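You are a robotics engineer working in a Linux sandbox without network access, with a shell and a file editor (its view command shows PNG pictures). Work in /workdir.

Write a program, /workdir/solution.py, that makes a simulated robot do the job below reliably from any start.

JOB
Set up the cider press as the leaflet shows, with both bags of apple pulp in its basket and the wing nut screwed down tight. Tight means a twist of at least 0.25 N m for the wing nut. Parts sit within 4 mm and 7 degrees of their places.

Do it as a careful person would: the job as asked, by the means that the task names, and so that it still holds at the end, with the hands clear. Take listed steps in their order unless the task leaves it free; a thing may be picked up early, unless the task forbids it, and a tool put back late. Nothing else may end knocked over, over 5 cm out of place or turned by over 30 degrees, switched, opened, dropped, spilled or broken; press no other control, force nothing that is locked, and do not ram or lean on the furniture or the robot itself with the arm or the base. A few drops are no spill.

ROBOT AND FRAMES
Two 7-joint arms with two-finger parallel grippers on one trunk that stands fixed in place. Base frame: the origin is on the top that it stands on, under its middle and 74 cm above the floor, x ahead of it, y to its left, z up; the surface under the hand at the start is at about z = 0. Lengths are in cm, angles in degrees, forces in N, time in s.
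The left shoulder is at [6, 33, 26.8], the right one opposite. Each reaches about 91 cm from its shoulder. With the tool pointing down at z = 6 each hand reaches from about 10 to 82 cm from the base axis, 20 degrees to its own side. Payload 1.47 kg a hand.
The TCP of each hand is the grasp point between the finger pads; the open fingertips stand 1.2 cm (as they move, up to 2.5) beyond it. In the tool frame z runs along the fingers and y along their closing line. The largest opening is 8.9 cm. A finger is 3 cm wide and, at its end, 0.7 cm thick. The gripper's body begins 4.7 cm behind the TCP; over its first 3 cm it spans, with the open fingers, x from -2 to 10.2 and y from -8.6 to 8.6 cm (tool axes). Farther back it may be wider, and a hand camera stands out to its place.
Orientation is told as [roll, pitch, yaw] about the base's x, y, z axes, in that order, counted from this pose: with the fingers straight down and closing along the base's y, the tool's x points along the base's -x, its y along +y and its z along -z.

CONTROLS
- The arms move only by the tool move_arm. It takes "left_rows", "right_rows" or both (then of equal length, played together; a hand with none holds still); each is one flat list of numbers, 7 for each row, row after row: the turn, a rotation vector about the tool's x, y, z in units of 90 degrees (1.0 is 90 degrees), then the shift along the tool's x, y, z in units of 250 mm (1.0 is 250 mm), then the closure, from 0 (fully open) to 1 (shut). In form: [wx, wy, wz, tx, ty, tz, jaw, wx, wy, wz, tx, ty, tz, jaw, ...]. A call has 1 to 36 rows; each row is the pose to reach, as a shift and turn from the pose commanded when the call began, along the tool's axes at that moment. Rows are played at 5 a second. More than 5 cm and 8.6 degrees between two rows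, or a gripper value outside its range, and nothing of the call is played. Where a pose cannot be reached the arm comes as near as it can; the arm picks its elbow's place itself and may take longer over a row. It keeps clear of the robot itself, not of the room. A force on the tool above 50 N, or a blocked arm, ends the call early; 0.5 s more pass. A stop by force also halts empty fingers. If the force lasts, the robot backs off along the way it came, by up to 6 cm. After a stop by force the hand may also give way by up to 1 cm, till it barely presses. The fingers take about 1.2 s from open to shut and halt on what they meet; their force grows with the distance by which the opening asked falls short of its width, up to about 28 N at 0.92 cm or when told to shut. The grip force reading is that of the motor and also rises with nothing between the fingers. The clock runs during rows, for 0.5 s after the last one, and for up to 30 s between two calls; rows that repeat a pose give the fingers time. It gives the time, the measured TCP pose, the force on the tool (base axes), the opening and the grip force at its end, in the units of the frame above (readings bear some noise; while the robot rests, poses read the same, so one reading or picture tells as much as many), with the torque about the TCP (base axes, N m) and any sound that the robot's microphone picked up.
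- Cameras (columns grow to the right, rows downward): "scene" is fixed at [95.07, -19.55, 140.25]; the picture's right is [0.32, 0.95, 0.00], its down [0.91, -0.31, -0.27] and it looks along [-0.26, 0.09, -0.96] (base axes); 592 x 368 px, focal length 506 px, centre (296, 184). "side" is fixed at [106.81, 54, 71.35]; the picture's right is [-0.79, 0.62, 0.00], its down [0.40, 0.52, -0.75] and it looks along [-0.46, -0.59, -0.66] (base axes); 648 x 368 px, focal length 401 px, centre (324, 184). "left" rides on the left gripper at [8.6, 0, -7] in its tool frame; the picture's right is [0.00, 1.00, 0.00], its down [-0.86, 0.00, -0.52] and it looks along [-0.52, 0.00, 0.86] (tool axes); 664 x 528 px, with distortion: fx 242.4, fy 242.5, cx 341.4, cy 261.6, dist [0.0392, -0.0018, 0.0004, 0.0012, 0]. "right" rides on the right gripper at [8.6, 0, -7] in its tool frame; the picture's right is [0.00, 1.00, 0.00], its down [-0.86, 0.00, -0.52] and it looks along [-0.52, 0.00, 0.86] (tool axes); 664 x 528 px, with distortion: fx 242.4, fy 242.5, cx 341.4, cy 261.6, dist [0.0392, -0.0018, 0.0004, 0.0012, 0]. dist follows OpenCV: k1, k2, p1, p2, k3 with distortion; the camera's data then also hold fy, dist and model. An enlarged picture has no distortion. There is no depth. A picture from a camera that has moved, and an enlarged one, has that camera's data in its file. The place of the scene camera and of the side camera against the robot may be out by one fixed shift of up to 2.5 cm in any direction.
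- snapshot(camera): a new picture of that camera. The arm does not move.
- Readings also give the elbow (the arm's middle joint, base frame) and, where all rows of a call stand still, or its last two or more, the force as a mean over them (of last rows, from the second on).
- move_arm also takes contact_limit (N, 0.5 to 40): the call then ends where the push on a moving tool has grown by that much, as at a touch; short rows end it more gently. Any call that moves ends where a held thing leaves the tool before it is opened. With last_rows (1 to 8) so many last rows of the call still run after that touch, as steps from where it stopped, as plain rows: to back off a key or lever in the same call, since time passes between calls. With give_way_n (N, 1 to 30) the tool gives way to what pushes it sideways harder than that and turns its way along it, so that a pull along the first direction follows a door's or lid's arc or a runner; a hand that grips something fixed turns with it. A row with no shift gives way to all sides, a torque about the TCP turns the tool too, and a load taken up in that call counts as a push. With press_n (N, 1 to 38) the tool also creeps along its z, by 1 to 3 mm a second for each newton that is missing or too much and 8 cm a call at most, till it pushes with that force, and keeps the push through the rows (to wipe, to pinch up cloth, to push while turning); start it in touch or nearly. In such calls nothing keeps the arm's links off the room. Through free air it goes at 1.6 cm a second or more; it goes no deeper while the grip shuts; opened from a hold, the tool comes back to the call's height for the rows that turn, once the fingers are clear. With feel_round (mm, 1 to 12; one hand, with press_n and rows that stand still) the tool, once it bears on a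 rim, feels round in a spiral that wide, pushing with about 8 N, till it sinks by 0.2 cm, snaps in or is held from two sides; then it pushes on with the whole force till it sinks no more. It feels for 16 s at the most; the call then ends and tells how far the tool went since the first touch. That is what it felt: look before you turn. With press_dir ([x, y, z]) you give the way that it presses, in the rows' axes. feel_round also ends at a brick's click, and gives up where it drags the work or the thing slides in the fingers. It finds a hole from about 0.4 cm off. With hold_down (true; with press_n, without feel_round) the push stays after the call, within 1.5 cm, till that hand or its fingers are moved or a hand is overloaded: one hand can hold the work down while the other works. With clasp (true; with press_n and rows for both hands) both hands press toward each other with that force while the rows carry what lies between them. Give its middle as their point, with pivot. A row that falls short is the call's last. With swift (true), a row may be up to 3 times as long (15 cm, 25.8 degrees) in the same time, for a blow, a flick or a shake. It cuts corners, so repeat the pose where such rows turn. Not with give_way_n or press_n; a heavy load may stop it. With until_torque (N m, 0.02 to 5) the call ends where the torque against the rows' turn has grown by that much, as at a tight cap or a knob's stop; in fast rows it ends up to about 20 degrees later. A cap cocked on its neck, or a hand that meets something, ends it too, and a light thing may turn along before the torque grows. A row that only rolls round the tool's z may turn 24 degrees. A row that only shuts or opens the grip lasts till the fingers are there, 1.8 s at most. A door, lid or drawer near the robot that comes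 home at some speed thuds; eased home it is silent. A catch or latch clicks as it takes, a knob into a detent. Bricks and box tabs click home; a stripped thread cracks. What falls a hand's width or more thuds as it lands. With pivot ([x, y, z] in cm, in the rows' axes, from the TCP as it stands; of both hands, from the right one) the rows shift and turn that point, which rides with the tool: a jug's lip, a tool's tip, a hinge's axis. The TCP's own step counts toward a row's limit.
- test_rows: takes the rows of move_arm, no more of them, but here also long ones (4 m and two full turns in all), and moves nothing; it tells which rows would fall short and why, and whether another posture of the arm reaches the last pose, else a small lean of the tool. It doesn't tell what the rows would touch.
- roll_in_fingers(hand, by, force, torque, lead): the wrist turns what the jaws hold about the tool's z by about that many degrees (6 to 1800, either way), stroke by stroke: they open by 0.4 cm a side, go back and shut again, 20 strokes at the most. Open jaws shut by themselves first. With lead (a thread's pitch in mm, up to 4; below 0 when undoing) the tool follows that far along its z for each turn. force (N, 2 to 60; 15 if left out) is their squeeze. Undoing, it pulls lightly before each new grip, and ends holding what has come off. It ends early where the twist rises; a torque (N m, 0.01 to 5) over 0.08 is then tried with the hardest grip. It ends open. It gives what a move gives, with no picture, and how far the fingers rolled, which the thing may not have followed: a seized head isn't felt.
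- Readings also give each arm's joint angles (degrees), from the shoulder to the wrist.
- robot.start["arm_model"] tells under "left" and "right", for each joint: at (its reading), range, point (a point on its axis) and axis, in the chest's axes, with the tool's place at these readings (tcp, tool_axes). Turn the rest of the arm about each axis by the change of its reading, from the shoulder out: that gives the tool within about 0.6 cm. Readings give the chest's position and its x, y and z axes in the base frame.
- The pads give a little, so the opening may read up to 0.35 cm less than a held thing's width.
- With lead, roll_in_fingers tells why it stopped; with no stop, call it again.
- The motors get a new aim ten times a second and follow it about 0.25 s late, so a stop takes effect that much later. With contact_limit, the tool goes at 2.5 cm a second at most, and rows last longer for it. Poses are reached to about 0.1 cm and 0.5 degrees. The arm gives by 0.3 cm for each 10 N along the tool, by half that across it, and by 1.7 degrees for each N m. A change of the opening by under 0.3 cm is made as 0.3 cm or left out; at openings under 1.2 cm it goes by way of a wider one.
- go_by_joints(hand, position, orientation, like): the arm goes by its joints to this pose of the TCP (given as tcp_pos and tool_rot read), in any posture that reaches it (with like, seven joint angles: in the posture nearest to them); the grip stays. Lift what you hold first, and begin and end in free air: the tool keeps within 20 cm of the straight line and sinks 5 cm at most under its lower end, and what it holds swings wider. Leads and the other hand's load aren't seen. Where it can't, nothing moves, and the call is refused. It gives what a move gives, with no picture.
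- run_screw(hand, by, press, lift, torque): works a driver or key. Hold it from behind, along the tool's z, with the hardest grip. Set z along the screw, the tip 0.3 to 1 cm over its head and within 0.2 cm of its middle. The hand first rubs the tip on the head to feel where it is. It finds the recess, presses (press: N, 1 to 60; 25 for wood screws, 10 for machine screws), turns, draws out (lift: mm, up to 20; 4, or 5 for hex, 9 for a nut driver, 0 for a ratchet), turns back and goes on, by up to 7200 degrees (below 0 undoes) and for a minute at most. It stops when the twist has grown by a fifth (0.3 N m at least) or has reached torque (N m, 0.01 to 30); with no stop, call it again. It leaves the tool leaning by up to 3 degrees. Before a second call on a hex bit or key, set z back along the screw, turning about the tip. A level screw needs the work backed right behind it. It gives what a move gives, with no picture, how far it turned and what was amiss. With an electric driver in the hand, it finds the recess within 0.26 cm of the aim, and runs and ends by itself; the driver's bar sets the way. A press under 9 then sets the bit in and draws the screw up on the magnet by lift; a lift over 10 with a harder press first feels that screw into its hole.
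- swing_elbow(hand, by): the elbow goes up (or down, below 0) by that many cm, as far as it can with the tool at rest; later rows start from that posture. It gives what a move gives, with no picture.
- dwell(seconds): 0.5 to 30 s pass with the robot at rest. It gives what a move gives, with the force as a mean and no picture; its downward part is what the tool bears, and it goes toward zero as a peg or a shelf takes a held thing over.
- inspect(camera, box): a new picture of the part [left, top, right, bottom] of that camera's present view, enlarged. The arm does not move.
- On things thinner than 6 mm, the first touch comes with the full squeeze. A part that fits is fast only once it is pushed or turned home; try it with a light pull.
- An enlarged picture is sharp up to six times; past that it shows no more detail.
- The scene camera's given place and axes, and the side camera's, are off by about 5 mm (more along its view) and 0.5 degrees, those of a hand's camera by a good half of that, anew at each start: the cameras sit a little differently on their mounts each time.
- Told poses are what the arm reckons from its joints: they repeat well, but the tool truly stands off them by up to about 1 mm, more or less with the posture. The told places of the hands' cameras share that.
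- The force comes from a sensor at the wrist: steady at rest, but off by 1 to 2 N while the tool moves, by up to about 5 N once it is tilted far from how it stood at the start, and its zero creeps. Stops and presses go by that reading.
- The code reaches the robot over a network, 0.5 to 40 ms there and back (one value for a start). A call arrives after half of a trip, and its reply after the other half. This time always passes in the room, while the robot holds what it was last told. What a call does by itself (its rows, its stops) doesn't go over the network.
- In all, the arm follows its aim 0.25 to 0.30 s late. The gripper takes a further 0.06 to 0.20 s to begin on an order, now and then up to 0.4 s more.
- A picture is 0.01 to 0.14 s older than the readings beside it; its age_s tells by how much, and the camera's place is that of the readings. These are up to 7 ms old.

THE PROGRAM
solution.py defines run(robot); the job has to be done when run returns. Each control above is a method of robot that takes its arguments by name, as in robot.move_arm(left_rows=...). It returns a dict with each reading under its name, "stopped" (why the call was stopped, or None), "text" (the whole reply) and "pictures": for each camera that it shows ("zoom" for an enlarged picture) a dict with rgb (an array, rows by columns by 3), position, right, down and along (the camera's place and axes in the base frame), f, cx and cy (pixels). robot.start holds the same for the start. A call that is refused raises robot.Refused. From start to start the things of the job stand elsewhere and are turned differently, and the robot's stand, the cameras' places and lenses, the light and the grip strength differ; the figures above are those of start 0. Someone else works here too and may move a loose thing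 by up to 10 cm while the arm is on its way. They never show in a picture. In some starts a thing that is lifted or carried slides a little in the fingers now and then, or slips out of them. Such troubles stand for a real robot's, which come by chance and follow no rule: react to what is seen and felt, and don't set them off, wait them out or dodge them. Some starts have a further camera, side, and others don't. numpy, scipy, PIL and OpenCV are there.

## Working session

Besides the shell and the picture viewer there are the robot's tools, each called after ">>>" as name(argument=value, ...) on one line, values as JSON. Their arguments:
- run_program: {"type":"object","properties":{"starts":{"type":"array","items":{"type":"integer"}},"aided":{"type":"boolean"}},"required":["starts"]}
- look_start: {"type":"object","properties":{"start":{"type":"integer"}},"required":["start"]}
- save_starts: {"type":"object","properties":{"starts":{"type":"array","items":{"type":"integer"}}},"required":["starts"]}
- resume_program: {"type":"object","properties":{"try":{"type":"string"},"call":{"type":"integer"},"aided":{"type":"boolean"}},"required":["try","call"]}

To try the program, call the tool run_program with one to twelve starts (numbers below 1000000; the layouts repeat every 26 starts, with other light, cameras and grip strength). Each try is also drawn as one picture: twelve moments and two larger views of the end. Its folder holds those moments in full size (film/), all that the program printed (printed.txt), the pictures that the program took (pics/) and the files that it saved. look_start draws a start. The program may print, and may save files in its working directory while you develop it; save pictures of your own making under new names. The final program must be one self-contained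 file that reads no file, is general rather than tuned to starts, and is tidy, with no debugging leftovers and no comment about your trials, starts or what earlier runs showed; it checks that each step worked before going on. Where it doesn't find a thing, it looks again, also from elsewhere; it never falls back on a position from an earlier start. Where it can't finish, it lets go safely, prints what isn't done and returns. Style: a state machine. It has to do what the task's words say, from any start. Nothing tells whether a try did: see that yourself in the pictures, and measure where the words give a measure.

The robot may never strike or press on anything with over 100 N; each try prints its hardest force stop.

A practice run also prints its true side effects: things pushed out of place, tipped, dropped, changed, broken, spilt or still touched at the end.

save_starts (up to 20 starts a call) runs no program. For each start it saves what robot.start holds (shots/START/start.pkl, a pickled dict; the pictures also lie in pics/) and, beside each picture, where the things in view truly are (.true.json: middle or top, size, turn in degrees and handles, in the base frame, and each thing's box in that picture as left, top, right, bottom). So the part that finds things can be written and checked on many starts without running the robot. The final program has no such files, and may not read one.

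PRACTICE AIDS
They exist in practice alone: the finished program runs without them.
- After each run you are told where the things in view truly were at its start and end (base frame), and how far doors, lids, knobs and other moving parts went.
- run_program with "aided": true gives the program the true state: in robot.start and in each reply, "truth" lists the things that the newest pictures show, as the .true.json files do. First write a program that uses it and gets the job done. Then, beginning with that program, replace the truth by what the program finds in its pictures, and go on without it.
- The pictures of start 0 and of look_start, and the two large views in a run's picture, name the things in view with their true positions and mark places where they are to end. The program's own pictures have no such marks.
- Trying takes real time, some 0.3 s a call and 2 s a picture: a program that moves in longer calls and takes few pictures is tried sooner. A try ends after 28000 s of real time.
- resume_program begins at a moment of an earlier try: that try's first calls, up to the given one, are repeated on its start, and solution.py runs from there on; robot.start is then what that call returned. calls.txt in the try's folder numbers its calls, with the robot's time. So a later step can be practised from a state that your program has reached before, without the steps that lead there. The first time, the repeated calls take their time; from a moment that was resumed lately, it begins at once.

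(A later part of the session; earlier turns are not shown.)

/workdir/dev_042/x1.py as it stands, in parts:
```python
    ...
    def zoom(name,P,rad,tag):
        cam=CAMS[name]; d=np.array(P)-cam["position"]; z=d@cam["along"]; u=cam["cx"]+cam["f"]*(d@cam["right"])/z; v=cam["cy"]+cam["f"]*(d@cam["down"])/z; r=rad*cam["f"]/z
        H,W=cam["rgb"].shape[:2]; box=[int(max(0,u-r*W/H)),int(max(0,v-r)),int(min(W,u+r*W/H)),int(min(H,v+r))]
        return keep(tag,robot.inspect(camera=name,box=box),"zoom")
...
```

```bash
cd /workdir && cat dev/p6.py
```

```text
# ---------------------------------------------------------------- the job

CALIBRATION_VIEWS = ((-110, 0, 31, 0), (-55, -15, 30, 0), (0, 0, 33, 10), (0, 0, 33, -10), (55, -15, 30, 0), (110, 0, 31, 0))
PROBES = np.array([(0, 0), *arc(0.17, steps=4)[:-1], *arc(0.33, 30, 390, 6)[:-1]])
STANDING = (0.5, 0.5, 0.3, 2, 2, 4)
IN_HOLDER = (0.5, 0.5, 0.1, 0, 0, 4)
AT_REST = (0.15, 0.15, 0.15, 1, 1, 1)
SEATED = (0.3, 0.3, 0, 0, 0, 4)
NUT_TORQUE, NUT_PITCH_MM, NUT_LEAST_RUN = 0.4, 2.0, 0.7
MOST_SETBACKS, MOST_SEARCHES, MOST_SET_DOWNS = 20, 2, 4


class Job:
    """The state machine. Each state is a method that returns the next state; a Trouble leads to `recover`."""

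    def __init__(self, robot):
        self.robot = robot
        self.hands = [Hand(robot, "left"), Hand(robot, "right")]
        for hand in self.hands:
            hand.neighbour = self.other(hand).skeleton()
        self.pan = self.leaflet = self.plan = None
        self.loose, self.seated, self.holders = [], [], []
        self.vacated = []                   # spots on the table that parts were taken from
        self.upset = set()                  # kinds of parts that may have fallen over
        self.held = None                    # the carried part in the tool frame
        self.unladen = 0.0                  # the upward force reading before it was taken
        self.probe = np.zeros(2)            # by how much its way down was felt to lie to the side
        self.scene_shift = np.eye(4)
        self.pan_seen_afar = self.tight = False
        self.corrections, self.searches, self.set_downs = (defaultdict(int) for _ in range(3))
        self.setbacks = 0

    def run(self):
        state = self.prepare
        while state:
            trace(self, state)  #dbg
            try:
                state = state()
            except (Trouble, self.robot.Refused) as trouble:
                print(f"Setback in '{state.__name__}': {trouble}.")
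                say("SETBACK", state.__name__, trouble)  #dbg
                self.setbacks += 1
                state = self.recover if self.setbacks <= MOST_SETBACKS else self.withdraw if self.setbacks < MOST_SETBACKS + 3 else self.report

    # ---- what is known of the table

    def things(self, *but):
        return [thing for thing in (self.pan, self.leaflet, *self.seated, *self.loose) if thing and thing not in but]

    def relief(self, *but):
        return Relief([body for thing in self.things(*but) + self.holders for body in thing.bodies()])

    def free_seats(self, name):
        return [seat for seat in KINDS[name].seats if not any((part.name, part.plan.seat) == (name, seat) for part in self.seated)]

    def missing(self, name):
        return len(self.free_seats(name)) - sum(part.name == name for part in self.loose)

    def basket(self):
        return [part for part in self.seated if part.name == "basket half"]

    def move_press(self, pose):
        for part in self.seated:
            part.pose = pose @ inverse(self.pan.pose) @ part.pose
        self.pan.pose = pose

    # ---- moving and looking

    def fly(self, hand, goal):
        """Bring one hand to a pose while the other keeps out of the way."""
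        relief = self.relief()
        self.other(hand).park(relief)
        hand.fly(goal, relief, None if self.held is None else moved(self.held, self.plan.part.shape.corners))

    def hover(self, hand, pose, by):
        """Bring a hand to rest at a height over a pose."""
        if not close_to(hand.pose, raised(pose, by), 5, 3):
            self.fly(hand, raised(pose, by + 2))
        hand.settle(raised(pose, by))

    def other(self, hand):
        return self.hands[hand is self.hands[0]]

    def lookouts(self):
        """Wide views of the table, each from another place."""
        for hand in self.hands:
            hand.park(self.relief())
        yield View(mosaic(self.robot, "scene"), self.scene_shift)
        for radius, bearing, tilt in ((34, 8, 0), (46, -35, -15), (46, 20, -15), (50, -10, -25)):
            for hand in self.hands:
                self.fly(hand, hand.polar(radius, bearing, 44, tilt))
                yield hand.view(mosaic(self.robot, hand.side))

    def around(self, part):
        return self.things(part) + [holder for holder in self.holders if holder is not part.holder]

    def sight(self, hand, part, reach):
        """Look for a loose part near where it is thought to be; tells how well it matches."""
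        sought = Thing(part.name + " with holder" * bool(part.holder), part.pose)
        leeway, turn = (AT_REST, 0) if part.fallen() else (IN_HOLDER if part.holder else STANDING, 25)
        view = hand.look(sought.corners(), reach + 1)
        match = locate([view], sought, reach, self.around(part), leeway, turn)
        note("sight", [view], sought, match, self.things(part), part.pose)  #dbg
        if match > 0.5:
            part.pose = sought.pose if lean_of(sought.pose) > 2.5 else upright(sought.pose)
            if part.holder:
                part.holder.pose = part.pose
        return match

    def examine(self, part, reach, to_beat):
        """Look from two sides for a part that may have fallen over; tells how well it matches."""
        hand, sought, views = self.nearest(part), Thing(part.name, part.pose), []
        size = np.ptp(part.corners(), axis=0).max()
        for tilt in (0, -30):
            self.fly(hand, hand.viewpoint(part.middle(), self.relief(), tilt, 18 + size))
            views.append(hand.look(part.middle()[None], size / 2 + reach))
        match = locate_fallen(views, sought, [np.eye(4)] + attitudes(part.name), reach, self.things(part) + self.holders)
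        note("examine", views, sought, match, self.things(part) + self.holders, part.pose)  #dbg
        if match > to_beat:
            part.pose, part.holder = sought.pose, None
        return match

    def nearest(self, thing):
        return min(self.hands, key=lambda hand: np.linalg.norm(hand.chain.shoulder - thing.pose[:3, 3]))

    def look_down_on(self, thing):
        """Bring the camera of the nearest hand over a thing, unless it already has a good view; gives that hand."""
        hand = self.nearest(thing)
        if not hand.overlooks(thing.corners()):
            self.fly(hand, hand.viewpoint(thing.corners().mean(0), self.relief()))
        return hand

    def confirm(self, part, let_fall=False):
        """Make sure of a loose part from close by, or else forget it."""
        match = 0.0
        with suppress(OutOfReach):
            if not part.fallen():
                match = self.sight(self.look_down_on(part), part, 2.0)
            if (let_fall or part.fallen() or part.name in self.upset and match > 0.3) and match < (0.6 if part.holder else 0.7):
                match = max(match, self.examine(part, 7.0 if let_fall else 2.5, match))
        if match <= 0.5 or overlap(part, self.things(part)):
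            self.loose.remove(part)
        elif part.holder and part.holder not in self.holders:
            self.holders.append(part.holder)

    def still_there(self, reach):
        """Whether the part that is to be taken has stayed within `reach` of where it was."""
        part, expected = self.plan.part, self.plan.part.pose
        if self.sight(self.plan.hand, part, 1.5) <= (0.35 if part.fallen() else 0.5):
            raise Trouble(f"the {part.name} is not where it was")
        return close_to(expected, part.pose, reach, 12 * reach)

    def check_press(self, hand, *parts):
        """Update the places of the pan and the basket from where the hand is, or else from the side; gives the view that showed them."""
        for eye, reach in ((hand, 0.25), (self.other(hand), 2.0)):
            view = eye.look(np.concatenate([thing.corners() for thing in (self.pan, *self.seated)]), reach + 0.8)
            pan = Thing("pan", self.pan.pose)
            view.screens += [hand.screen()] * (eye is not hand)
            match = locate([view], pan, reach, [*self.seated, *parts], (0.2, 0.2, 0, 0, 0, 1), 0)
            note("press", [view], pan, match, [*self.seated, *parts], self.pan.pose)  #dbg
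            if match > 0.45:
                self.move_press(pan.pose)
                for half in self.basket():
                    match = fit_thing([view], half, (0.1, 0.1, 0, 0, 0, 1), [*self.things(half), *parts], BLURS[3:])
                    note("half", [view], half, match, [*self.things(half), *parts], self.pan.pose @ half.plan.place)  #dbg
                return view
        raise Trouble("the press is not where it was")

    def misfit(self, part):
        """How far a seated part is out of place or turned, as a share of what is allowed."""
        place, allow = self.pan.pose @ part.plan.place, KINDS[part.name].allow
        points = np.array([[0, 0, 0], (part.shape.corners.min(0) + part.shape.corners.max(0)) / 2])
        gap = np.linalg.norm(moved(part.pose, points) - moved(place, points), axis=1).max()
        return max(gap / allow[0], apart(part.pose, place)[1] / allow[1] * (part.shape.symmetry < ANY_TURN))

    def seen_in_place(self, view, part):
        """Find a seated part in a view of the press, first close to its place and then farther off."""
        place = self.pan.pose @ part.plan.place
        for reach, turn in ((0.5, 10), (2.0, 40)):
            seen = Thing(part.name, place)
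            match = locate([view], seen, reach, self.things(part), SEATED, turn)
            note("verify", [view], seen, match, self.things(part), place)  #dbg
            if match > 0.42:
                part.pose = seen.pose
                return True
        return False

    def both_views(self, hand, part):
        """Views of a part at or over the press: from the hand that is there, and from the side by the resting hand."""
        aside = self.other(hand).look(np.r_[self.pan.corners(), part.corners()], 1.5)
        aside.screens.append(hand.screen())
        before = aside.pose  #dbg
        line_up(aside, self.pan, [*self.seated, part])
        say("line up", (aside.pose - before)[:3, 3])  #dbg
        return [hand.look(part.corners(), 1.5), aside]

    # ---- carrying

    def load(self):
        return Thing(self.plan.part.name, self.plan.hand.pose @ self.held)

    def holding(self):
        return self.held is not None and abs(self.plan.hand.opening - self.plan.kind.width) < 0.5

    def check_grip(self):
        if not self.holding():
            raise Trouble(f"the {self.plan.part.name} has slipped out")

    def caught(self):
        """Whether the hand bears more than the part that it has lifted."""
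        self.check_grip()
        say("weight", self.plan.part.name, "%.1f" % (self.unladen - self.plan.hand.force[2]))  #dbg
        return self.unladen - self.plan.hand.force[2] > self.plan.kind.weight + 1.5

    def check_load(self):
        """See how the carried part sits between the fingers; True if that is as it was."""
        hand, load = self.plan.hand, self.load()
        self.check_grip()
        views = self.both_views(hand, load)
        match = locate_in_jaws(views, load, hand.pose, self.things())
        note("load", views, load, match, self.things(), hand.pose @ self.held)  #dbg
        if match < 0.35:
            raise Trouble(f"the {load.name} cannot be made out between the fingers")
        steady = close_to(load.pose, self.load().pose, 0.4, 2.5)
        self.held = inverse(hand.pose) @ load.pose
        return steady

    def target(self, height, outward=0.0, along=0.0):
        """The tool pose that holds the carried part level, at a height over its place."""
        plan = self.plan
        x, y, _, yaw = plan.seat
        axes = (self.pan.pose @ frame(yaw=math.degrees(math.atan2(y, x)) if y else yaw))[:2, :2]
        shift = axes @ ([outward, along * np.sign(plan.grip[1, 3])] + self.probe)
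        place = self.pan.pose @ plan.place
        if plan.part.name == "staple":
            place[:, 3] = np.mean([half.pose @ inverse(half.plan.place) @ plan.place[:, 3] for half in self.basket()], axis=0)
        if plan.part.shape.symmetry == ANY_TURN:
            place = place @ frame(yaw=yaw_of(plan.grip @ self.held))
        return frame(*shift, height) @ place @ inverse(self.held)

    def height_left(self):
        """How high the carried part is over its place."""
        return self.load().pose[2, 3] - self.plan.seat[2]

    def lower(self, height, enough, outward=0.0, along=0.0, pace=0.25):
        """Lower the carried part to a height over its place; where it lands higher than `enough`, try again a little to the side."""
        hand = self.plan.hand
        for self.probe in self.probe + PROBES:
            hand.settle(self.target(self.height_left(), outward, along))
            touched = hand.feel(self.target(height, outward, along), 4.0, pace)
            self.check_grip()
            say("lower %.1f" % height, self.probe, touched, "left %.2f" % self.height_left(), hand.force)  #dbg
            if not touched or self.height_left() < enough:
                return
            self.check_load()
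            if self.height_left() < enough:
                return
            hand.follow([raised(hand.pose, 0.6)], 0.5)
        raise Trouble(f"the {self.plan.part.name} does not go down to its place")

    def count_as_seated(self):
        plan, part, kind, self.held = self.plan, self.plan.part, KINDS[self.plan.part.name], None
        if plan.kind.pinched:
            part.pose = raised(self.pan.pose @ plan.place, kind.drop)
            self.plan = make_plan(part, kind, plan.seat, self.pan, self.hands, self.relief()) or plan
        part.pose, part.plan, part.holder = self.pan.pose @ self.plan.place, self.plan, None
        self.seated.append(part)
        self.corrections.clear()

    def let_go(self, pose):
        """Lower the carried part till it stands on the table, about at a pose, and open the fingers."""
        plan, hand = self.plan, self.plan.hand
        hand.feel(raised(pose @ inverse(self.held), -0.8), 4.0, 0.25)
        hand.set_opening(plan.kind.spread, 3)
        plan.part.pose, self.held = pose, None
        self.loose.append(plan.part)
        hand.back_off(plan.before(hand.pose, 5))

    def clear_hands(self):
        """Put back what is carried, take note of what was lost, and bring both hands to rest."""
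        if self.holding():
            self.hover(self.plan.hand, self.plan.part.pose @ inverse(self.held), 3)
            self.let_go(self.plan.part.pose)
        elif self.held is not None:
            plan, part, load = self.plan, self.plan.part, self.load()
            plan.hand.set_opening(min(FULL_OPENING, max(plan.hand.opening + 1.0, plan.kind.release)), 3)
            self.upset.add(part.name)
            if plan.seat and np.linalg.norm((self.target(0) - plan.hand.pose)[:2, 3]) < 2:
                self.count_as_seated()
            else:
                if np.linalg.norm((load.pose - part.pose)[:2, 3]) > 1.5:
                    part.pose, part.holder = frame(*load.pose[:2, 3], TRAY_FLOOR, yaw_of(load.pose)), None
                self.loose.append(part)
< truncated lines 296-334 >
...    hand.correct(np.eye(4), np.eye(4))
        for hand, offset in itertools.product(self.hands, (0, 25, -25)):
            views = []
            for turn, tilt, z, aside in CALIBRATION_VIEWS if hand not in results else ():
                goal = hand.aimed(middle, turn + offset, tilt, z, aside)
                if hand.flight(hand.pose, goal, self.relief(), hand.outline()):
                    self.fly(hand, goal)
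                    views.append(hand.look(self.pan.corners(), 2.5))
            if views:
                match, pose, error = calibrate_camera(views, self.pan.pose, self.seated)
                note("cal", views, Thing("pan", pose), match)  #dbg
                if match > (0.5 if self.seated else 0.6):
                    results[hand] = pose, error
        poses = [pose for pose, _ in results.values()]
        if not poses or not close_to(poses[0], poses[-1], 1.2, 4):
            self.pan = self.pan if self.seated else None
            raise Trouble("the views of the pan do not agree")
        self.move_press(between(poses[0], poses[-1], 0.5))
        for hand, (pose, error) in results.items():
            hand.correct(frame(*(self.pan.pose - pose)[:3, 3]), error)
        if self.pan_seen_afar:
            self.scene_shift = frame(*self.pan.pose[:3, 3] - middle) @ self.scene_shift
        return self.find_parts

    def find_parts(self):
        """Find every part that is still to go on, and confirm each from close by."""
        lookouts = self.lookouts()
        while any(map(self.missing, KINDS)):
            view = next(lookouts, None)
            if view is None:
                for name in filter(self.missing, KINDS):
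                    print(f"A {name} is not to be seen.")
                    self.searches[name] += 1
                    self.upset.add(name)
                break
            guesses = [guess for name in filter(self.missing, KINDS) for guess in guess_parts(view, name, self.things(), name in self.upset)]
            guesses = [part for match, part in sorted(guesses, key=lambda guess: -guess[0]) if match > 0.4]
            while True:
                picked = []
                for part in guesses:
                    if self.missing(part.name) and not overlap(part, self.things()):
                        picked.append(part)
                        self.loose.append(part)
                if not picked:
                    break
                for part in sorted(picked, key=lambda part: -part.pose[1, 3]):
                    guesses.remove(part)
                    self.confirm(part)
        return self.choose

    def choose(self):
        """Take up the leaflet's next step."""
        name = next((name for name in KINDS if self.free_seats(name)), None)
        if name is None:
            return self.tighten
        if self.missing(name) and self.searches[name] < MOST_SEARCHES:
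            return self.find_parts
        plans, fallen = [], []
        for part in (part for part in self.loose if part.name == name):
            relief = self.relief(part)
            fallen += [part] * part.fallen()
            for kind in [KINDS[name]] if not part.fallen() else ways_to_pinch(part, relief) if KINDS[name].stand else ():
                plans += filter(None, (make_plan(part, kind, seat, self.pan, self.hands, relief) for seat in self.free_seats(name)))
        self.plan = best_plan(plans)
        for part in fallen if self.set_downs[name] < MOST_SET_DOWNS else ():
            self.plan = self.plan or plan_standing_up(part, self.hands, self.vacated + [part.middle()[:2]], self.relief(part))
        if not self.plan:
            print(f"There is no {name} that can be taken to its place.")
            return self.withdraw
        show_plan(self)  #dbg
        return self.approach

    def approach(self):
        plan, hand = self.plan, self.plan.hand
        hand.closure = 1 - plan.kind.spread / FULL_OPENING
        self.fly(hand, plan.before(plan.part.pose @ plan.grip, 7))
        hand.tidy(6)
        return self.grasp if self.still_there(0.8) else self.choose

    def grasp(self):
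        plan, part, hand = self.plan, self.plan.part, self.plan.hand
        take = part.pose @ plan.grip
        hand.settle(plan.before(take, 6))
        self.unladen = hand.force[2]
        if hand.feel(take):
            if apart(hand.pose, take)[0] > 0.55:
                hand.back_off(plan.before(take, 6))
                raise Trouble(f"the fingers met something above the {part.name}")
            hand.follow([raised(hand.pose, 0.15)], 0.5)
        if not self.still_there(0.6):
            hand.follow([plan.before(hand.pose, 7)], 2)
            return self.choose
        hand.set_opening(0, 1)
        self.held, self.probe = inverse(plan.grip), np.zeros(2)
        self.loose.remove(part)
        say("width", hand.opening)  #dbg
        if not self.holding():
            raise Trouble(f"the fingers missed the {part.name}")
        hand.follow([raised(hand.pose, 4)], 2)
        sabotage(self)  #dbg
        if self.caught() and not part.fallen():
            return self.work_free
        if not part.fallen() and not part.holder:
            self.vacated.append(part.middle()[:2])
        return self.carry if plan.seat else self.set_down

    def work_free(self):
        """The part is jammed in something that would come along: tip it about its foot, each way in turn, and lift it clear."""
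        plan, part, hand = self.plan, self.plan.part, self.plan.hand
        take, sole = part.pose @ plan.grip, part.shape.corners[part.shape.corners[:, 2] < 1]
        for way in (-45, 45, -90, 90, 180):
            hand.feel(take)
            foot = part.pose @ frame(yaw=way) @ frame(moved(frame(yaw=-way), sole)[:, 0].max())
            hand.play([foot @ nudge([0, 0, 0, 0, tip, 0]) @ inverse(foot) @ take for tip in np.arange(2.5, 21, 2.5)], contact_limit=15)
            hand.follow([raised(hand.pose, 2)], 2)
            hand.follow([raised(take, 3)], 2)
            if not self.caught():
                spots = self.vacated or [part.middle()[:2]]
                self.plan = plan_setting_down(plan, part.shape.resting(np.eye(4)), spots, self.relief()) or plan
                return self.carry if self.plan.seat else self.set_down
        self.let_go(part.pose)
        print(f"The {part.name} is stuck.")
        return self.withdraw

    def set_down(self):
        """Stand the carried part on a free spot, to be taken afresh from there."""
        plan, part = self.plan, self.plan.part
        self.set_downs[part.name] += 1
        self.upset.add(part.name)
        self.hover(plan.hand, plan.place @ plan.grip, 3)
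        self.check_grip()
        self.let_go(plan.place)
        part.pose, part.holder = frame(*part.pose[:2, 3], TRAY_FLOOR, yaw_of(part.pose)), None
        self.confirm(part, let_fall=True)
        return self.choose

    def carry(self):
        name, hand, aside = self.plan.part.name, self.plan.hand, self.plan.kind.aside
        self.fly(hand, self.target(entry_height(name) + HOVER, aside))
        self.check_press(hand, self.load())
        for _ in range(3):
            steady = self.check_load()
            hand.settle(self.target(entry_height(name), aside))
            if steady:
                return self.place
        raise Trouble(f"the {name} does not keep still between the fingers")

    def place(self):
        plan, hand, kind = self.plan, self.plan.hand, self.plan.kind
        entry = entry_height(plan.part.name)
        if entry - 2.2 > kind.near:
            self.lower(entry - 2.2, entry - 2.0, kind.aside)
            self.lower(kind.near, kind.near + 0.3, kind.aside, pace=0.5)
            self.check_load()
        sunk = (hand.pose @ inverse(plan.grip) - self.load().pose)[2, 3]
        self.lower(max(-0.5, kind.drop - sunk) if kind.drop else -0.5, kind.drop + kind.slack, *kind.bias)
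        peek("release", hand)  #dbg
        falls = kind.drop or self.height_left() > 0.4
        hand.set_opening(kind.release, 3)
        self.count_as_seated()
        hand.back_off(plan.before(hand.pose, 3))
        return self.press_home if falls and not self.plan.kind.pinched else self.verify

    def press_home(self):
        """Press a part that had to be let go from above its place with the closed fingertips, till it is felt to sit."""
        part, hand = self.plan.part, self.plan.hand
        peek("dropped", hand)  #dbg
        thumb = part.pose @ frame(self.plan.kind.thumb) @ self.plan.grip
        thumb = raised(thumb, part.corners()[:, 2].max() - moved(thumb, gripper_skin(0))[:, 2].min())
        hand.set_opening(0, 1)
        self.hover(hand, thumb, 3)
        for force in (3.0, 6.0, 12.0):
            hand.feel(raised(thumb, -0.7), force, 0.25)
            height = hand.pose[2, 3] - thumb[2, 3]
            say("thumb", force, "%.2f" % height, hand.force)  #dbg
            if height < 0.6:
                break
        hand.back_off(raised(hand.pose, 4))
        if height >= 0.6:
            print(f"The {part.name} stands {height:.1f} cm too high.")
        return self.verify

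    def verify(self):
        """Look straight down the spindle at the parts that went on last, and have the worst of them set right."""
        last, hand = self.seated[-1].name, self.seated[-1].plan.hand
        self.fly(hand, hand.viewpoint(self.pan.pose[:3, 3], self.relief(), PLUMB_TILT, 37))
        view, spindle = self.check_press(hand), Thing("spindle", self.pan.pose)
        match = locate([view], spindle, 0.25, self.seated, (0.2, 0.2, 0, 0, 0, 0))
        say("spindle %.2f" % match, (spindle.pose - self.pan.pose)[:2, 3])  #dbg
        if match > 0.6:
            self.move_press(spindle.pose)
        parts = [part for part in self.seated if part.name == last or (part.name, last) == ("staple", "bag")]
        for part in parts:
            if not self.seen_in_place(view, part):
                self.seated.remove(part)
                self.upset.add(part.name)
                raise Trouble(f"the {part.name} is not in its place")
        parts += self.basket() if last in ("staple", "bag") else []
        parts = [part for part in parts if self.misfit(part) > 1 and self.corrections[part] < part.plan.kind.corrections]
        if not parts:
            return self.choose
        self.plan = max(parts, key=lambda part: (list(KINDS).index(part.name), self.misfit(part))).plan
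        self.corrections[self.plan.part] += 1
        say("FIX", self.plan.part.name, "%.2f" % self.misfit(self.plan.part))  #dbg
        return self.drag_bag if self.plan.part.name == "bag" else self.slide

    def drag_bag(self):
        """No finger fits between a bag and the basket, so set both fingertips on top of it and drag it to its place."""
        bag, hand = self.plan.part, self.plan.hand
        costs, poses = map(np.array, zip(*DRAG_POSES))
        poses = bag.pose @ poses
        room = self.relief(*(part for part in self.seated if part.name == "bag")).crowding(poses, DRAG_OPENING)
        hand.closure = 1 - DRAG_OPENING / FULL_OPENING
        pose = hand.easiest(poses, costs + np.minimum(room, 20), self.relief())
        self.hover(hand, pose, 3)
        if not hand.feel(raised(pose, -0.7), 4.0, 0.25) or hand.pose[2, 3] > pose[2, 3] + 1.8:
            raise Trouble("the fingertips do not find the top of the bag")
        hand.drag(between(bag.pose, self.pan.pose @ self.plan.place, 1.15) @ inverse(bag.pose), DRAG_FORCE)
        hand.back_off(raised(hand.pose, 4))
        return self.verify

    def slide(self):
        """Close the jaws on a seated part, which turns it straight, and slide it to its place."""
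        plan, part, hand, kind = self.plan, self.plan.part, self.plan.hand, self.plan.kind
        goal = self.pan.pose @ plan.place @ plan.grip
        shift = frame(*(part.pose @ plan.grip - goal)[:2, 3])
        goal = frame(*-kind.regrip / 2 * goal[:2, 2], kind.regrip) @ goal
        relief, poses = self.relief(part), np.array([shift @ goal, goal])
        opening = next((width for width in (kind.spread, kind.release) if np.isfinite(relief.crowding(poses, width)).all()), None)
        if opening is None or kind.pinched:
            self.corrections[part] = kind.corrections
            return self.verify
        hand.closure = 1 - opening / FULL_OPENING
        self.hover(hand, shift @ goal, 4)
        if not hand.feel(shift @ goal, 4.0) or hand.pose[2, 3] < goal[2, 3] + 0.3:
            hand.set_opening(0, 1)
            hand.feel(inverse(shift) @ hand.pose, 12.0, 0.15)
            hand.set_opening(kind.release, 3)
            part.pose = self.pan.pose @ plan.place
        hand.back_off(raised(hand.pose, 4))
        return self.verify

    def tighten(self):
        """Run the nut down till the twist rises. If that comes too soon, the nut may sit askew: undo it and begin again."""
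        nut = self.seated[-1]
        hand, kind = nut.plan.hand, KINDS[nut.name]
        pose = tool_frame([*self.pan.pose[:2, 3], nut.pose[2, 3] + kind.grips[0][1][2, 3] + 0.2], yaw_of(nut.pose @ nut.plan.grip))
        for attempt in range(3):
            hand.closure = 1 - kind.spread / FULL_OPENING
            self.hover(hand, pose, 3)
            if hand.feel(pose):
                raise Trouble("the fingers met something above the wing nut")
            stuck = any(hand.roll(1800, NUT_PITCH_MM, NUT_TORQUE) for _ in range(4))
            run_down = pose[2, 3] - hand.pose[2, 3]
            say("stuck", stuck, "run down %.2f" % run_down)  #dbg
            self.tight = stuck and run_down > NUT_LEAST_RUN
            if stuck and not self.tight and attempt < 2:
                hand.roll(-min(1800, 360 + 3600 * max(0, run_down) / NUT_PITCH_MM), -NUT_PITCH_MM, 2 * NUT_TORQUE)
            hand.set_opening(kind.spread, 2)
            hand.follow([raised(hand.pose, 4)], 1.5)
            if self.tight or not stuck:
                break
        final(self)  #dbg
        return self.withdraw

    def recover(self):
        """Make sure again of the part that was in hand, and of the press."""
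        self.clear_hands()
        if self.plan and self.plan.part in self.loose:
            self.confirm(self.plan.part, let_fall=self.plan.part.name in self.upset)
        if not self.pan:
            return self.find_press
        try:
            self.check_press(self.look_down_on(self.pan))
        except Trouble:
            return self.find_press
        return self.verify if self.seated else self.choose

    def withdraw(self):
        self.clear_hands()
        return self.report

    def report(self):
        undone = [f"{len(self.free_seats(name))} x {name} not in place" for name in KINDS if self.free_seats(name)]
        undone += [f"a {part.name} may be out of place" for part in self.seated if self.misfit(part) > 2]
        undone += ["wing nut not tight"] * (not self.tight)
        print("Not done: " + "; ".join(undone) + "." if undone else "The press is set up and the wing nut is tight.")


def run(robot):
    Job(robot).run()
```

```bash
cd /workdir && cat dev/p5.py && cat dev/sc2.py
```

```text
# ---------------------------------------------------------------- how each part is held and where it goes

@dataclass
class Kind:
    seats: list          # x, y, z and yaw of its places in the press frame
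    grips: list          # (cost, tool pose in the part's frame)
    width: float         # between the pads
    spread: float        # opening to go down over it
    release: float       # opening to let go of it
    weight: float        # in N
    aside: float = 0.0   # how far outward it is kept on the way down
    near: float = 1.5    # height over its place at which it is lined up with it
    drop: float = 0.0    # height over its place from which it has to be let go
    slack: float = 0.35  # how much higher it may be let go, if it is felt to land there
    bias: tuple = (0, 0)  # how far outward, and toward the gripped end, it is let go
    thumb: float = 0.0   # how far outward of its grip it is then pressed home
    stand: float = 0.0   # height at which it stands in a holder
    allow: tuple = (0.3, 5.0)  # by how much it may be seen out of place and turned
    regrip: float = 0.0  # how much higher it is gripped to be slid into its place
    corrections: int = 2  # how often that is tried
    pinched: bool = False  # the grips are for a fallen part, and the hand comes to them along its fingers


def grips(x, y, low, heading, tilts, width, depth, cost=0.0):
    """Tool poses that put a point `depth` behind the fingertips over x, y, with the pads' lowest corner at `low`."""
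    found, tip = [], finger_reach(width)
    for tilt in tilts:
        pose = tool_frame([x, y, low], heading, tilt)
        pose[:2, 3] -= (tip - depth) * pose[:2, 2]
        pose[2, 3] += tip * abs(pose[2, 2]) + 1.5 * abs(pose[2, 0])
        found.append((cost + abs(tilt - tilts[0]) / 8, pose))
    return found


HOVER = 1.0     # extra height at which a carried part arrives, in case it has slid down
UPRIGHT = (0, -10, 10, -20, 20, -30, 30)
KINDS = {
    "drain plate": Kind([(0, 0, 4.5, 0)], grips(0.24, 0, 0.7, 0, (37, 42), 2.6, 1.2), 2.5, 4.6, 3.6, 1.7),
    "basket half": Kind([(0, 0, 4.5, 0), (0, 0, 4.5, 180)], [g for s in (1, -1) for g in grips(6.3, 0, 6.1, 90 * s, (-22, 22), 1.2, 2.0)],
                        1.2, 3.2, 2.3, 1.9, aside=1.0, near=3.0, allow=(0.33, 5.0), regrip=2.2),
    "staple": Kind([(0, 8, 11.3, 0), (0, -8, 11.3, 0)], grips(0, 0, 2.8, 0, UPRIGHT + (-40, 40, -50, 50), 0.8, 0.7),
                   0.8, 2.4, 1.8, 0.5, near=3.0, drop=0.6, stand=0.6, allow=(0.25, 3.5), regrip=0.6),
    "bag": Kind([(0, 0, 5.1, 0), (0, 0, 5.1, 180)],
                [g for s in (1, -1) for g in grips(2.85, 3.3 * s, 5.9, 90 * s, (3, 12, 20), 4.9, 0.7)
                 + grips(2.85, 3.3 * s, 5.9, -90 * s, (-10, -18), 4.9, 0.7, cost=1.5)],
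                4.9, 7.0, 7.5, 2.8, aside=-0.1, near=4.2, drop=3.7, bias=(0.33, -0.3), thumb=-1.2, allow=(0.23, 4.0), corrections=4),
    "half-moon plate": Kind([(0, 0, 12.1, 0), (0, 0, 12.1, 180)],
                            [g for s in (1, -1) for g in grips(3, 1.7 * s, 1.8, 90 * s, (28, 35), 1.5, 0.8)
                             + grips(3, -1.7 * s, 1.8, 90 * s, (-32, -38), 1.5, 0.8)], 1.55, 3.2, 2.05, 0.8, near=3.2, slack=1.4),
    "block": Kind([(0, 2.4, 14.9, 0), (0, -2.4, 14.9, 0)],
                  grips(2.8, 0, 1.0, 0, (0, 10, 20), 2.6, 0.8) + grips(-2.8, 0, 1.0, 0, (-12, -20, -30), 2.6, 0.8), 2.6, 4.2, 3.2, 0.7, aside=0.6),
    "thrust plate": Kind([(0, 0, 17.5, 0)], grips(0, 0, 0.75, 0, UPRIGHT, 2.9, 0.7), 3.0, 4.8, 3.9, 3.1),
    "washer": Kind([(0, 0, 19.5, 0)], grips(0, 0, -0.35, 0, UPRIGHT[:5], 3.4, 0.55) + grips(0, 0, 0.08, 0, (0,), 3.4, 0.55, cost=8),
                   3.4, 5.2, 4.4, 0.3, stand=1.2),
    "wing nut": Kind([(0, 0, 21.0, 0)], grips(0, 0, 1.9, 0, UPRIGHT, 3.2, 0.7), 3.2, 5.0, 4.2, 1.9),
}
DRAG_OPENING, DRAG_FORCE = 4.6, 15.0
DRAG_POSES = grips(2.1, 0, 6.9, 0, (16, 12, 22), DRAG_OPENING, 0) + grips(2.1, 0, 6.9, 180, (-20, -26), DRAG_OPENING, 0)


# The turns about x and y in which a part may come to lie when it falls.
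LYING = {"drain plate": [(180, 0), (158, 0)], "basket half": [(0, 90), (0, -90), (180, 0)], "staple": [(90, 0), (180, 0)],
         "bag": [(0, 90), (0, -90)], "half-moon plate": [(0, 145), (0, -145), (180, 0), (0, -90)], "block": [(0, 90)],
         "thrust plate": [(180, 0), (150, 0)], "washer": [], "wing nut": [(180, 0), (90, 0)]}
# Pairs of opposite faces by which a fallen part can be pinched: a point between them, the way across, and the width.
ALONG, ACROSS, UP = np.eye(3)
PINCHES = {
    "drain plate": [((5.0, 0, 0.3), UP, 0.6), ((0, 0, 1.7), ACROSS, 2.5)],
    "basket half": [((6.4 * x, 6.4 * y, z), (x, y, 0), 1.0) for x, y in arc(1, -80, 80, 4) for z in (1.2, 5.0, 9.0)],
    "staple": [((0, 0.2, 3.3), ALONG, 3.5), ((0, 0, 3.0), ACROSS, 0.8)],
    "bag": [((x, y, 3.5), UP, 6.9) for x, y in arc(3.7, -70, 70, 4)] + [((2.85, y, z), ALONG, 4.9) for y in (3.3, -3.3) for z in (1, 6)],
    "half-moon plate": [((x, y, 0.6), UP, 1.2) for x, y in ((4.8, 0), (1.2, 2.4), (1.2, -2.4), (1.3, 4.6), (1.3, -4.6))]
                       + [((3, y, 2.1), ALONG, 1.55) for y in (0, 2.6, -2.6)] + [((2.95, y, 0.6), ALONG, 5.4) for y in (1.6, -1.6)],
    "block": [((x, 0, 1.3), way, 2.6) for x in (3.4, 0, -3.4) for way in (ACROSS, UP)],
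    "thrust plate": [((0, 0, 0.25), ACROSS, 8.0), ((3.2, 0, 0.25), UP, 0.5), ((0, 0, 1.4), ACROSS, 3.0)],
    "washer": [((0, 0, 0.2), ACROSS, 3.4)],
    "wing nut": [((0, 0, z), ACROSS, 3.2) for z in (0.8, 2.4)] + [((0, 0, 1.6), UP, 3.2)],
}


@dataclass
class Plan:
    cost: float
    part: Thing
    hand: Hand
    kind: Kind
    grip: np.ndarray     # the tool in the part's frame
    seat: tuple          # None if the part is only to be stood up
    place: np.ndarray    # the part in the press frame, or without a seat in the base frame

    def before(self, pose, by):
        """The tool pose from which the hand comes to a pose."""
        return pose @ frame(z=-by) if self.kind.pinched else raised(pose, by)

    def flies(self, take, put, relief):
        outline = np.r_[gripper_skin(self.kind.width), moved(inverse(self.grip), self.part.shape.corners)]
        return np.isfinite(self.cost) and self.hand.flight(raised(take, 4), put, relief, outline) is not None


def attitudes(name):
    return [nudge([0, 0, 0, *turn, 0]) for turn in LYING[name]]


def guess_parts(view, name, others, fallen):
    """Where a wide view may show parts of a kind, as (match, part); with `fallen`, also those that lie."""
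    stand = KINDS[name].stand
    guesses = [(match * (0.75 if stand else 1), part) for match, part in search(view, name, TABLE, 12, TRAY_FLOOR, others, 10)]
    for match, both in search(view, name + " with holder", TABLE, 12, stand, others, 10) if stand else ():
        guesses.append((match, Thing(name, both.pose, holder=Thing(name + " holder", both.pose))))
    for pose in map(SHAPES[name].resting, attitudes(name) if fallen else ()):
        SHAPES["lying"] = SHAPES[name].laid(pose)
        guesses += [(match, Thing(name, found.pose @ pose)) for match, found in search(view, "lying", TABLE, 12, TRAY_FLOOR, others, 10)[:3]]
    return guesses


def entry_height(name):
    """Height over its place from which a part comes straight down."""
    return 4.5 if name == "staple" else SPINDLE_TOP + 1.0 - KINDS[name].seats[0][2]


def turns_of(count):
    return np.array([frame(yaw=360 * k / count) for k in range(count)])


def make_plan(part, kind, seat, pan, hands, relief):
    """The easiest way to take a part and bring it to a seat, with either hand; None if there is none."""
    turns = turns_of(1 if kind.pinched else part.shape.symmetry)
    places = frame(*seat) @ turns_of(ANY_TURN if part.name == "wing nut" else part.shape.symmetry)
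    options = []
    for cost, grip in kind.grips:
        takes = part.pose @ turns @ grip
        puts = pan.pose @ raised(places, kind.drop) @ grip
        above = raised(puts, entry_height(part.name) + HOVER + 0.7 - kind.drop)
        take_room = relief.crowding(takes, kind.spread)
        put_room = np.minimum(relief.crowding(puts, kind.release), relief.crowding(raised(puts, kind.slack - 0.2), kind.release) + 6)
        for hand in hands:
            take = take_room + np.maximum(hand.strain(takes, relief), hand.strain(raised(takes, 7), relief))
            put = put_room + np.maximum(hand.strain(puts, relief), hand.strain(above, relief))
            way = np.linalg.norm(takes[0, :2, 3] - hand.chain.shoulder[:2]) / 25
            for i in np.argsort(take)[:3]:
                for j in np.argsort(put)[:3]:
                    swing = abs(wrap(yaw_of(takes[i]) - yaw_of(puts[j]))) / 180
                    plan = Plan(cost + take[i] + put[j] + way + swing, part, hand, kind, turns[i] @ grip, seat, places[j] @ inverse(turns[i]))
                    options.append((plan, takes[i], above[j]))
    options.sort(key=lambda option: option[0].cost)
    return next((plan for plan, take, over in options[:40] if plan.flies(take, over, relief)), None)


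def best_plan(plans):
    """The easiest of the plans, counting in what it leaves for the second part of a pair."""
    def cost(plan):
        return 1.2 * plan.cost + min((other.cost for other in plans if other.part is not plan.part and other.seat != plan.seat), default=20)

    return min(plans, key=cost, default=None)


def ways_to_pinch(part, relief):
    """For each pair of faces of a fallen part: its kind, with the grips that get at those faces as it lies."""
    ways_in = [nudge([0, 0, 0, 0, angle, 0]) @ frame(yaw=flip) for angle in range(0, 360, 10) for flip in (0, 180)]
    pad = [(abs(aside) + 0.6 / depth, frame(aside, 0, depth)) for aside in (-1.15, 0, 1.15) for depth in (0.3, 0.8, 1.6)]
    floor = np.clip(part.corners()[:, 2].min(), 0, TRAY_FLOOR)
    for turn, (point, way, width) in itertools.product(turns_of(min(8, part.shape.symmetry)), PINCHES[part.name]):
        spread, across = min(FULL_OPENING, width + 1.8), frame(*point)
        across[:3, :3] = Rotation.align_vectors([way], [ACROSS])[0].as_matrix()
        swept = np.concatenate([gripper_skin(round(width + 0.7, 1))] + [gripper_skin(spread) - [0, 0, back] for back in (0, 1.5, 3)])
        found = []
        for way_in in (turn @ across @ way_in for way_in in ways_in if (part.pose @ turn @ across @ way_in)[2, 2] < -0.4):
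            costs, poses = map(np.array, zip(*pad))
            poses = way_in @ poses @ frame(z=-finger_reach(width))
            takes = raised(part.pose @ poses, -floor)
            costs += np.max([relief.crowding(takes @ frame(z=-back), opening) for back, opening in ((0, width), (0, spread), (4, spread))], 0)
            free = (k for k in np.argsort(costs) if np.isfinite(costs[k]) and not inside(part.shape.planes, moved(poses[k], swept), 0.1))
            found += [(costs[k], poses[k]) for k in itertools.islice(free, 1)]
        if found:
            yield replace(KINDS[part.name], grips=found, width=width, spread=spread, release=spread, pinched=True)


def plan_setting_down(plan, attitude, spots, relief):
    """The plan with the easiest free spot for its place, the part being turned to the attitude."""
    reach = np.hypot(*moved(plan.part.shape.resting(np.eye(4)), plan.part.shape.corners)[:, :2].T).max()
    ground = level(np.concatenate([arc(reach * share, steps=24) for share in (0.3, 0.7, 1.0, 1.3)]), 0.1)
    costs = [30 * (relief.headroom((ground + [*spot, 0])[:, None], 0.8) < 0).mean() + np.linalg.norm(spot - plan.part.middle()[:2]) / 10
             for spot in spots]
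    costs, places = map(np.array, zip(*((costs[k], frame(*spots[k], TRAY_FLOOR) @ turn @ attitude)
                                        for k in np.argsort(costs)[:3] for turn in turns_of(12))))
    puts, hand = places @ plan.grip, plan.hand
    costs += np.maximum(relief.crowding(puts, plan.kind.release), relief.crowding(plan.before(puts, 4), plan.kind.release))
    costs += np.max([hand.strain(poses, relief) for poses in (puts, raised(puts, 6), plan.before(puts, 6))], 0)
    take = plan.part.pose @ plan.grip
    plans = (replace(plan, cost=plan.cost + costs[k], seat=None, place=places[k]) for k in np.argsort(costs)[:6])
    return next((each for each in plans if each.flies(take, raised(each.place @ each.grip, 5), relief)), None)


def plan_standing_up(part, hands, spots, relief):
    """The easiest way to pinch a fallen part and set it down so nearly upright that it comes to stand; None if there is none.

    A staple, which cannot stand, is laid on its side instead.
    """
    goal, leans = attitudes("staple")[0] if part.name == "staple" else np.eye(4), leanings(range(0, 71, 10), 12)
    leaning = np.array([part.shape.resting(lean @ goal) for lean in leans])
    options = []
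    for kind in ways_to_pinch(part, relief):
        gripper = np.reshape(gripper_bodies(kind.width) + gripper_bodies(kind.release), (-1, 3))
        for cost, grip in kind.grips:
            puts = leaning @ grip
            for k in np.flatnonzero((moved(puts, gripper)[..., 2].min(1) > 0.4) & (puts[:, 2, 2] < -0.4))[:1]:
                options.append((cost + lean_of(leans[k]) / 4, kind, grip, leaning[k]))
    plans = []
    for cost, kind, grip, attitude in sorted(options, key=lambda option: option[0])[:80]:
        take = part.pose @ grip
        for hand in hands if len(plans) < 6 else ():
            strain = hand.strain(np.array([take, take @ frame(z=-7), raised(take, 5)]), relief).max()
            if np.isfinite(strain):
                plans += filter(None, [plan_setting_down(Plan(cost + strain, part, hand, kind, grip, None, None), attitude, spots, relief)])
    return min(plans, key=lambda plan: plan.cost, default=None)
# score the "truly, at the end" lines pasted on stdin
import re,sys,math,numpy as np
SE={"drain plate":(0,0,5.7,0),"basket half":(3.55,0,9.5,1),"lock staple":(0,8,13.4,2),"apple pulp bag":(2.95,0,8.6,1),"half-moon plate":(2.95,0,13.5,1),"press block":(0,2.4,16.2,2),"thrust plate":(0,0,18.5,0),"brass washer":(0,0,19.7,0),"wing nut":(0,0,21.5,0)}
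for line in sys.stdin:
    T=[(n.strip(),np.array(eval(p)),float(y)) for n,p,y in re.findall(r"([a-z\- ]+) middle (\[[^\]]*\]), turned (-?[\d.]+)",line)]
    if not T: continue
    _,c,yaw=[t for t in T if t[0]=="press pan"][0]; a=math.radians(yaw-90); R=np.array([[math.cos(a),-math.sin(a)],[math.sin(a),math.cos(a)]]); o=c[:2]-R@[0.51,0]; out=[]
    for n,p,y in T:
        if n in SE:
            x0,y0,z0,k=SE[n]; l=R.T@(p[:2]-o); g=min(np.linalg.norm([l[0]-s*x0,l[1]-s*y0,p[2]-z0]) for s in (1,-1)); t=abs((y-yaw+90)%180-90) if k else 0
            out.append((g,t,n))
    w=max(out); v=max(out,key=lambda e:e[1]); print(line[:8].strip(),len(out),"worst %.2f %s | %.0f deg %s"%(w[0],w[2],v[1],v[2]),[("%.2f"%g,n) for g,t,n in out if g>0.3])
```

View /workdir/start0/pics/000_scene.png

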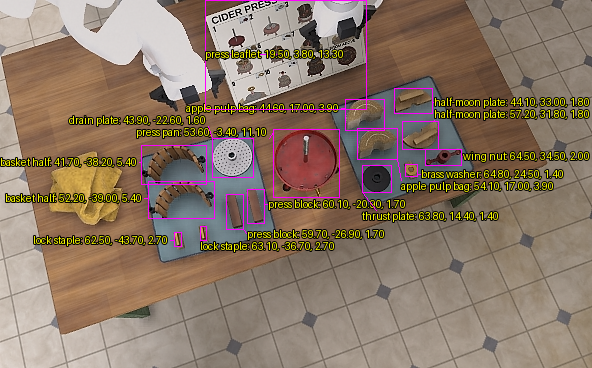

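```bash
cd /workdir && ls v | head -80; ls runs | tail -30; ls shots | head -40
```

```text
a.png
b.png
c.png
d.png
hook.png
l59.png
m.png
m2.png
st1.png
032_start60
033_start60
034_start104
034_start81
034_start82
034_start84
034_start85
034_start86
034_start89
034_start90
035_start89
036_start61
037_start61
038_start61
039_start104
039_start106
039_start115
039_start87
040_start105
040_start107
040_start108
041_start130
041_start133
041_start134
042_start13
042_start14
042_start15
042_start16
042_start17
042_start18
0
1
10
11
12
2
3
4
5
6
7
8
9
```

```bash
cd /workdir && ls runs | head -30; for d in runs/001* runs/002* runs/003*; do echo $d; ls $d $d/pics | head -40; done
```

```text
002_start0
003_start1
004_start10
005_start10
006_start10
007_start10
008_start10
009_start10
010_start10
011_start10
012_start10
013_start10
014_start10
015_start10
016_start10
017_start10
018_start10
019_start10
020_start10
021_start10
022_start10
023_start10
024_start10
025_start10
026_start26
026_start29
027_start27
027_start28
027_start30
027_start32
runs/001*
runs/002_start0
runs/002_start0:
calls.txt
film
film.png
pics
printed.txt
solution.py

runs/002_start0/pics:
000_left.json
000_left.png
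000_right.json
000_right.png
000_scene.json
000_scene.png
000_side.json
000_side.png
001_zoom.json
001_zoom.png
002_zoom.json
002_zoom.png
003_zoom.json
003_zoom.png
004_zoom.json
004_zoom.png
005_zoom.json
005_zoom.png
006_zoom.json
006_zoom.png
007_zoom.json
007_zoom.png
008_zoom.json
008_zoom.png
runs/003_start1
runs/003_start1:
calls.txt
film
film.png
pics
printed.txt
solution.py

runs/003_start1/pics:
000_left.json
000_left.png
000_right.json
000_right.png
000_scene.json
000_scene.png
000_side.json
000_side.png
004_scene.json
004_scene.png
005_zoom.json
005_zoom.png
006_zoom.json
006_zoom.png
007_zoom.json
007_zoom.png
008_zoom.json
008_zoom.png
009_zoom.json
009_zoom.png
010_zoom.json
010_zoom.png
011_zoom.json
011_zoom.pngls: cannot access 'runs/001*': No such file or directory
ls: cannot access 'runs/001*/pics': No such file or directory
```

```bash
cd /workdir && cat runs/003_start1/solution.py | head -40; python - <<'E'
from PIL import Image
import glob
for f in sorted(glob.glob('runs/002_start0/pics/*zoom.png')+glob.glob('runs/003_start1/pics/*zoom.png')): print(f, Image.open(f).size)
E
cat runs/002_start0/solution.py | head -30
```

```text
import math, time, pickle
import numpy as np, cv2
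from scipy.spatial.transform import Rotation as Rot
R0 = np.diag([-1.0, 1.0, -1.0])
def rpy(r,p,y): return Rot.from_euler("xyz",[r,p,y],degrees=True).as_matrix()@R0
def down(y): return rpy(0,0,y)
def to_rpy(R): return Rot.from_matrix(R@R0).as_euler("xyz",degrees=True)
class Arm:
    def __init__(s, robot, name):
        s.robot, s.name = robot, name
        s.read(robot.start); s.sync(); s.jaw = max(0,1-s.width/8.88) if s.width<8.7 else 0
    def read(s, r):
        n=s.name; s.r=r
        s.p=np.array(r[n+"_tcp_pos"],float); s.R=rpy(*r[n+"_tool_rot"])
        s.F=np.array(r[n+"_wrist_force"]); s.T=np.array(r[n+"_wrist_torque"]); s.width=r[n+"_gripper_width"]; s.q=np.array(r[n+"_joint angles"])
    def sync(s): s.cp, s.cR = s.p.copy(), s.R.copy()
    def rows(s, poses):
        out=[]
        for p,R,j in poses:
            out+=list(Rot.from_matrix(s.cR.T@R).as_rotvec()/(math.pi/2))+list(s.cR.T@(p-s.cp)/25)+[j]
        return [float(v) for v in out]
    def play(s, poses, **kw):
        r=s.robot.move_arm(**{s.name+"_rows":s.rows(poses)},**kw)
        s.read(r); s.jaw=poses[-1][2]
        if r["stopped"] or kw.get("press_n") or kw.get("give_way_n"): s.sync()
        else: s.cp,s.cR=poses[-1][0].copy(),poses[-1][1].copy()
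        return r
    def go(s,p=None,R=None,jaw=None,step=4.0,turn=8.0,hold=0,**kw):
        p=s.cp if p is None else np.array(p,float); R=s.cR if R is None else R; jaw=s.jaw if jaw is None else jaw
        p0,Ra=s.cp.copy(),s.cR.copy()
        rv=Rot.from_matrix(Ra.T@R).as_rotvec()
        n=max(1,int(math.ceil(max(np.linalg.norm(p-p0)/step,math.degrees(np.linalg.norm(rv))/turn))))
        poses=[(p0+(p-p0)*k/n,Ra@Rot.from_rotvec(rv*k/n).as_matrix(),jaw) for k in range(1,n+1)]
        poses+=[poses[-1]]*hold
        for i in range(0,len(poses),36):
            r=s.play(poses[i:i+36],**kw)
            if r["stopped"]: break
        return r
    def show(s,tag=""):
        print(tag,s.name,"p",s.p.round(2),"rot",to_rpy(s.R).round(1),"F",s.F,"T",s.T,"w",s.width,"q",s.q.round(0),"stop",s.r["stopped"])
runs/002_start0/pics/001_zoom.png (592, 368)
runs/002_start0/pics/002_zoom.png (648, 368)
runs/002_start0/pics/003_zoom.png (648, 368)
runs/002_start0/pics/004_zoom.png (648, 368)
runs/002_start0/pics/005_zoom.png (648, 368)
runs/002_start0/pics/006_zoom.png (648, 368)
runs/002_start0/pics/007_zoom.png (664, 524)
runs/002_start0/pics/008_zoom.png (664, 524)
runs/003_start1/pics/005_zoom.png (592, 368)
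runs/003_start1/pics/006_zoom.png (592, 368)
runs/003_start1/pics/007_zoom.png (592, 368)
runs/003_start1/pics/008_zoom.png (592, 368)
runs/003_start1/pics/009_zoom.png (592, 368)
runs/003_start1/pics/010_zoom.png (592, 368)
runs/003_start1/pics/011_zoom.png (592, 368)
def run(robot):
    print(robot.start.keys())
    print(robot.start["text"])
    for k,v in robot.start.items():
        if k not in ("pictures","text"):
            print(k, v)
    print([a for a in dir(robot)])
    r = robot.inspect(camera="scene", box=[200,0,375,110])
    print(r["text"])
    print({k:(v if k!="rgb" else v.shape) for k,v in r["pictures"]["zoom"].items()})
    r = robot.inspect(camera="side", box=[378,35,570,215])
    print({k:(v if k!="rgb" else v.shape) for k,v in r["pictures"]["zoom"].items()})
    r = robot.inspect(camera="side", box=[400,45,490,125])
    r = robot.inspect(camera="side", box=[470,60,570,145])
    r = robot.inspect(camera="side", box=[380,110,480,200])
    r = robot.inspect(camera="side", box=[450,125,550,215])
    r = robot.inspect(camera="left", box=[60,0,300,120])
    r = robot.inspect(camera="left", box=[280,0,520,120])
    print({k:(v if k!="rgb" else v.shape) for k,v in r["pictures"]["zoom"].items()})
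```

```bash
cd /workdir && python - <<'E'
from PIL import Image
ims=[Image.open(f'runs/002_start0/pics/00{k}_zoom.png') for k in (3,4,5,6)]
W=Image.new('RGB',(648*2,368*2))
for i,m in enumerate(ims): W.paste(m,((i%2)*648,(i//2)*368))
W.save('v/a.png')
ims=[Image.open(f'runs/003_start1/pics/0{k:02d}_zoom.png') for k in (6,7,8,9,10,11)]
W=Image.new('RGB',(592*2,368*3))
for i,m in enumerate(ims): W.paste(m,((i%2)*592,(i//2)*368))
W.save('v/b.png')
E
```

```text
(no output)
```

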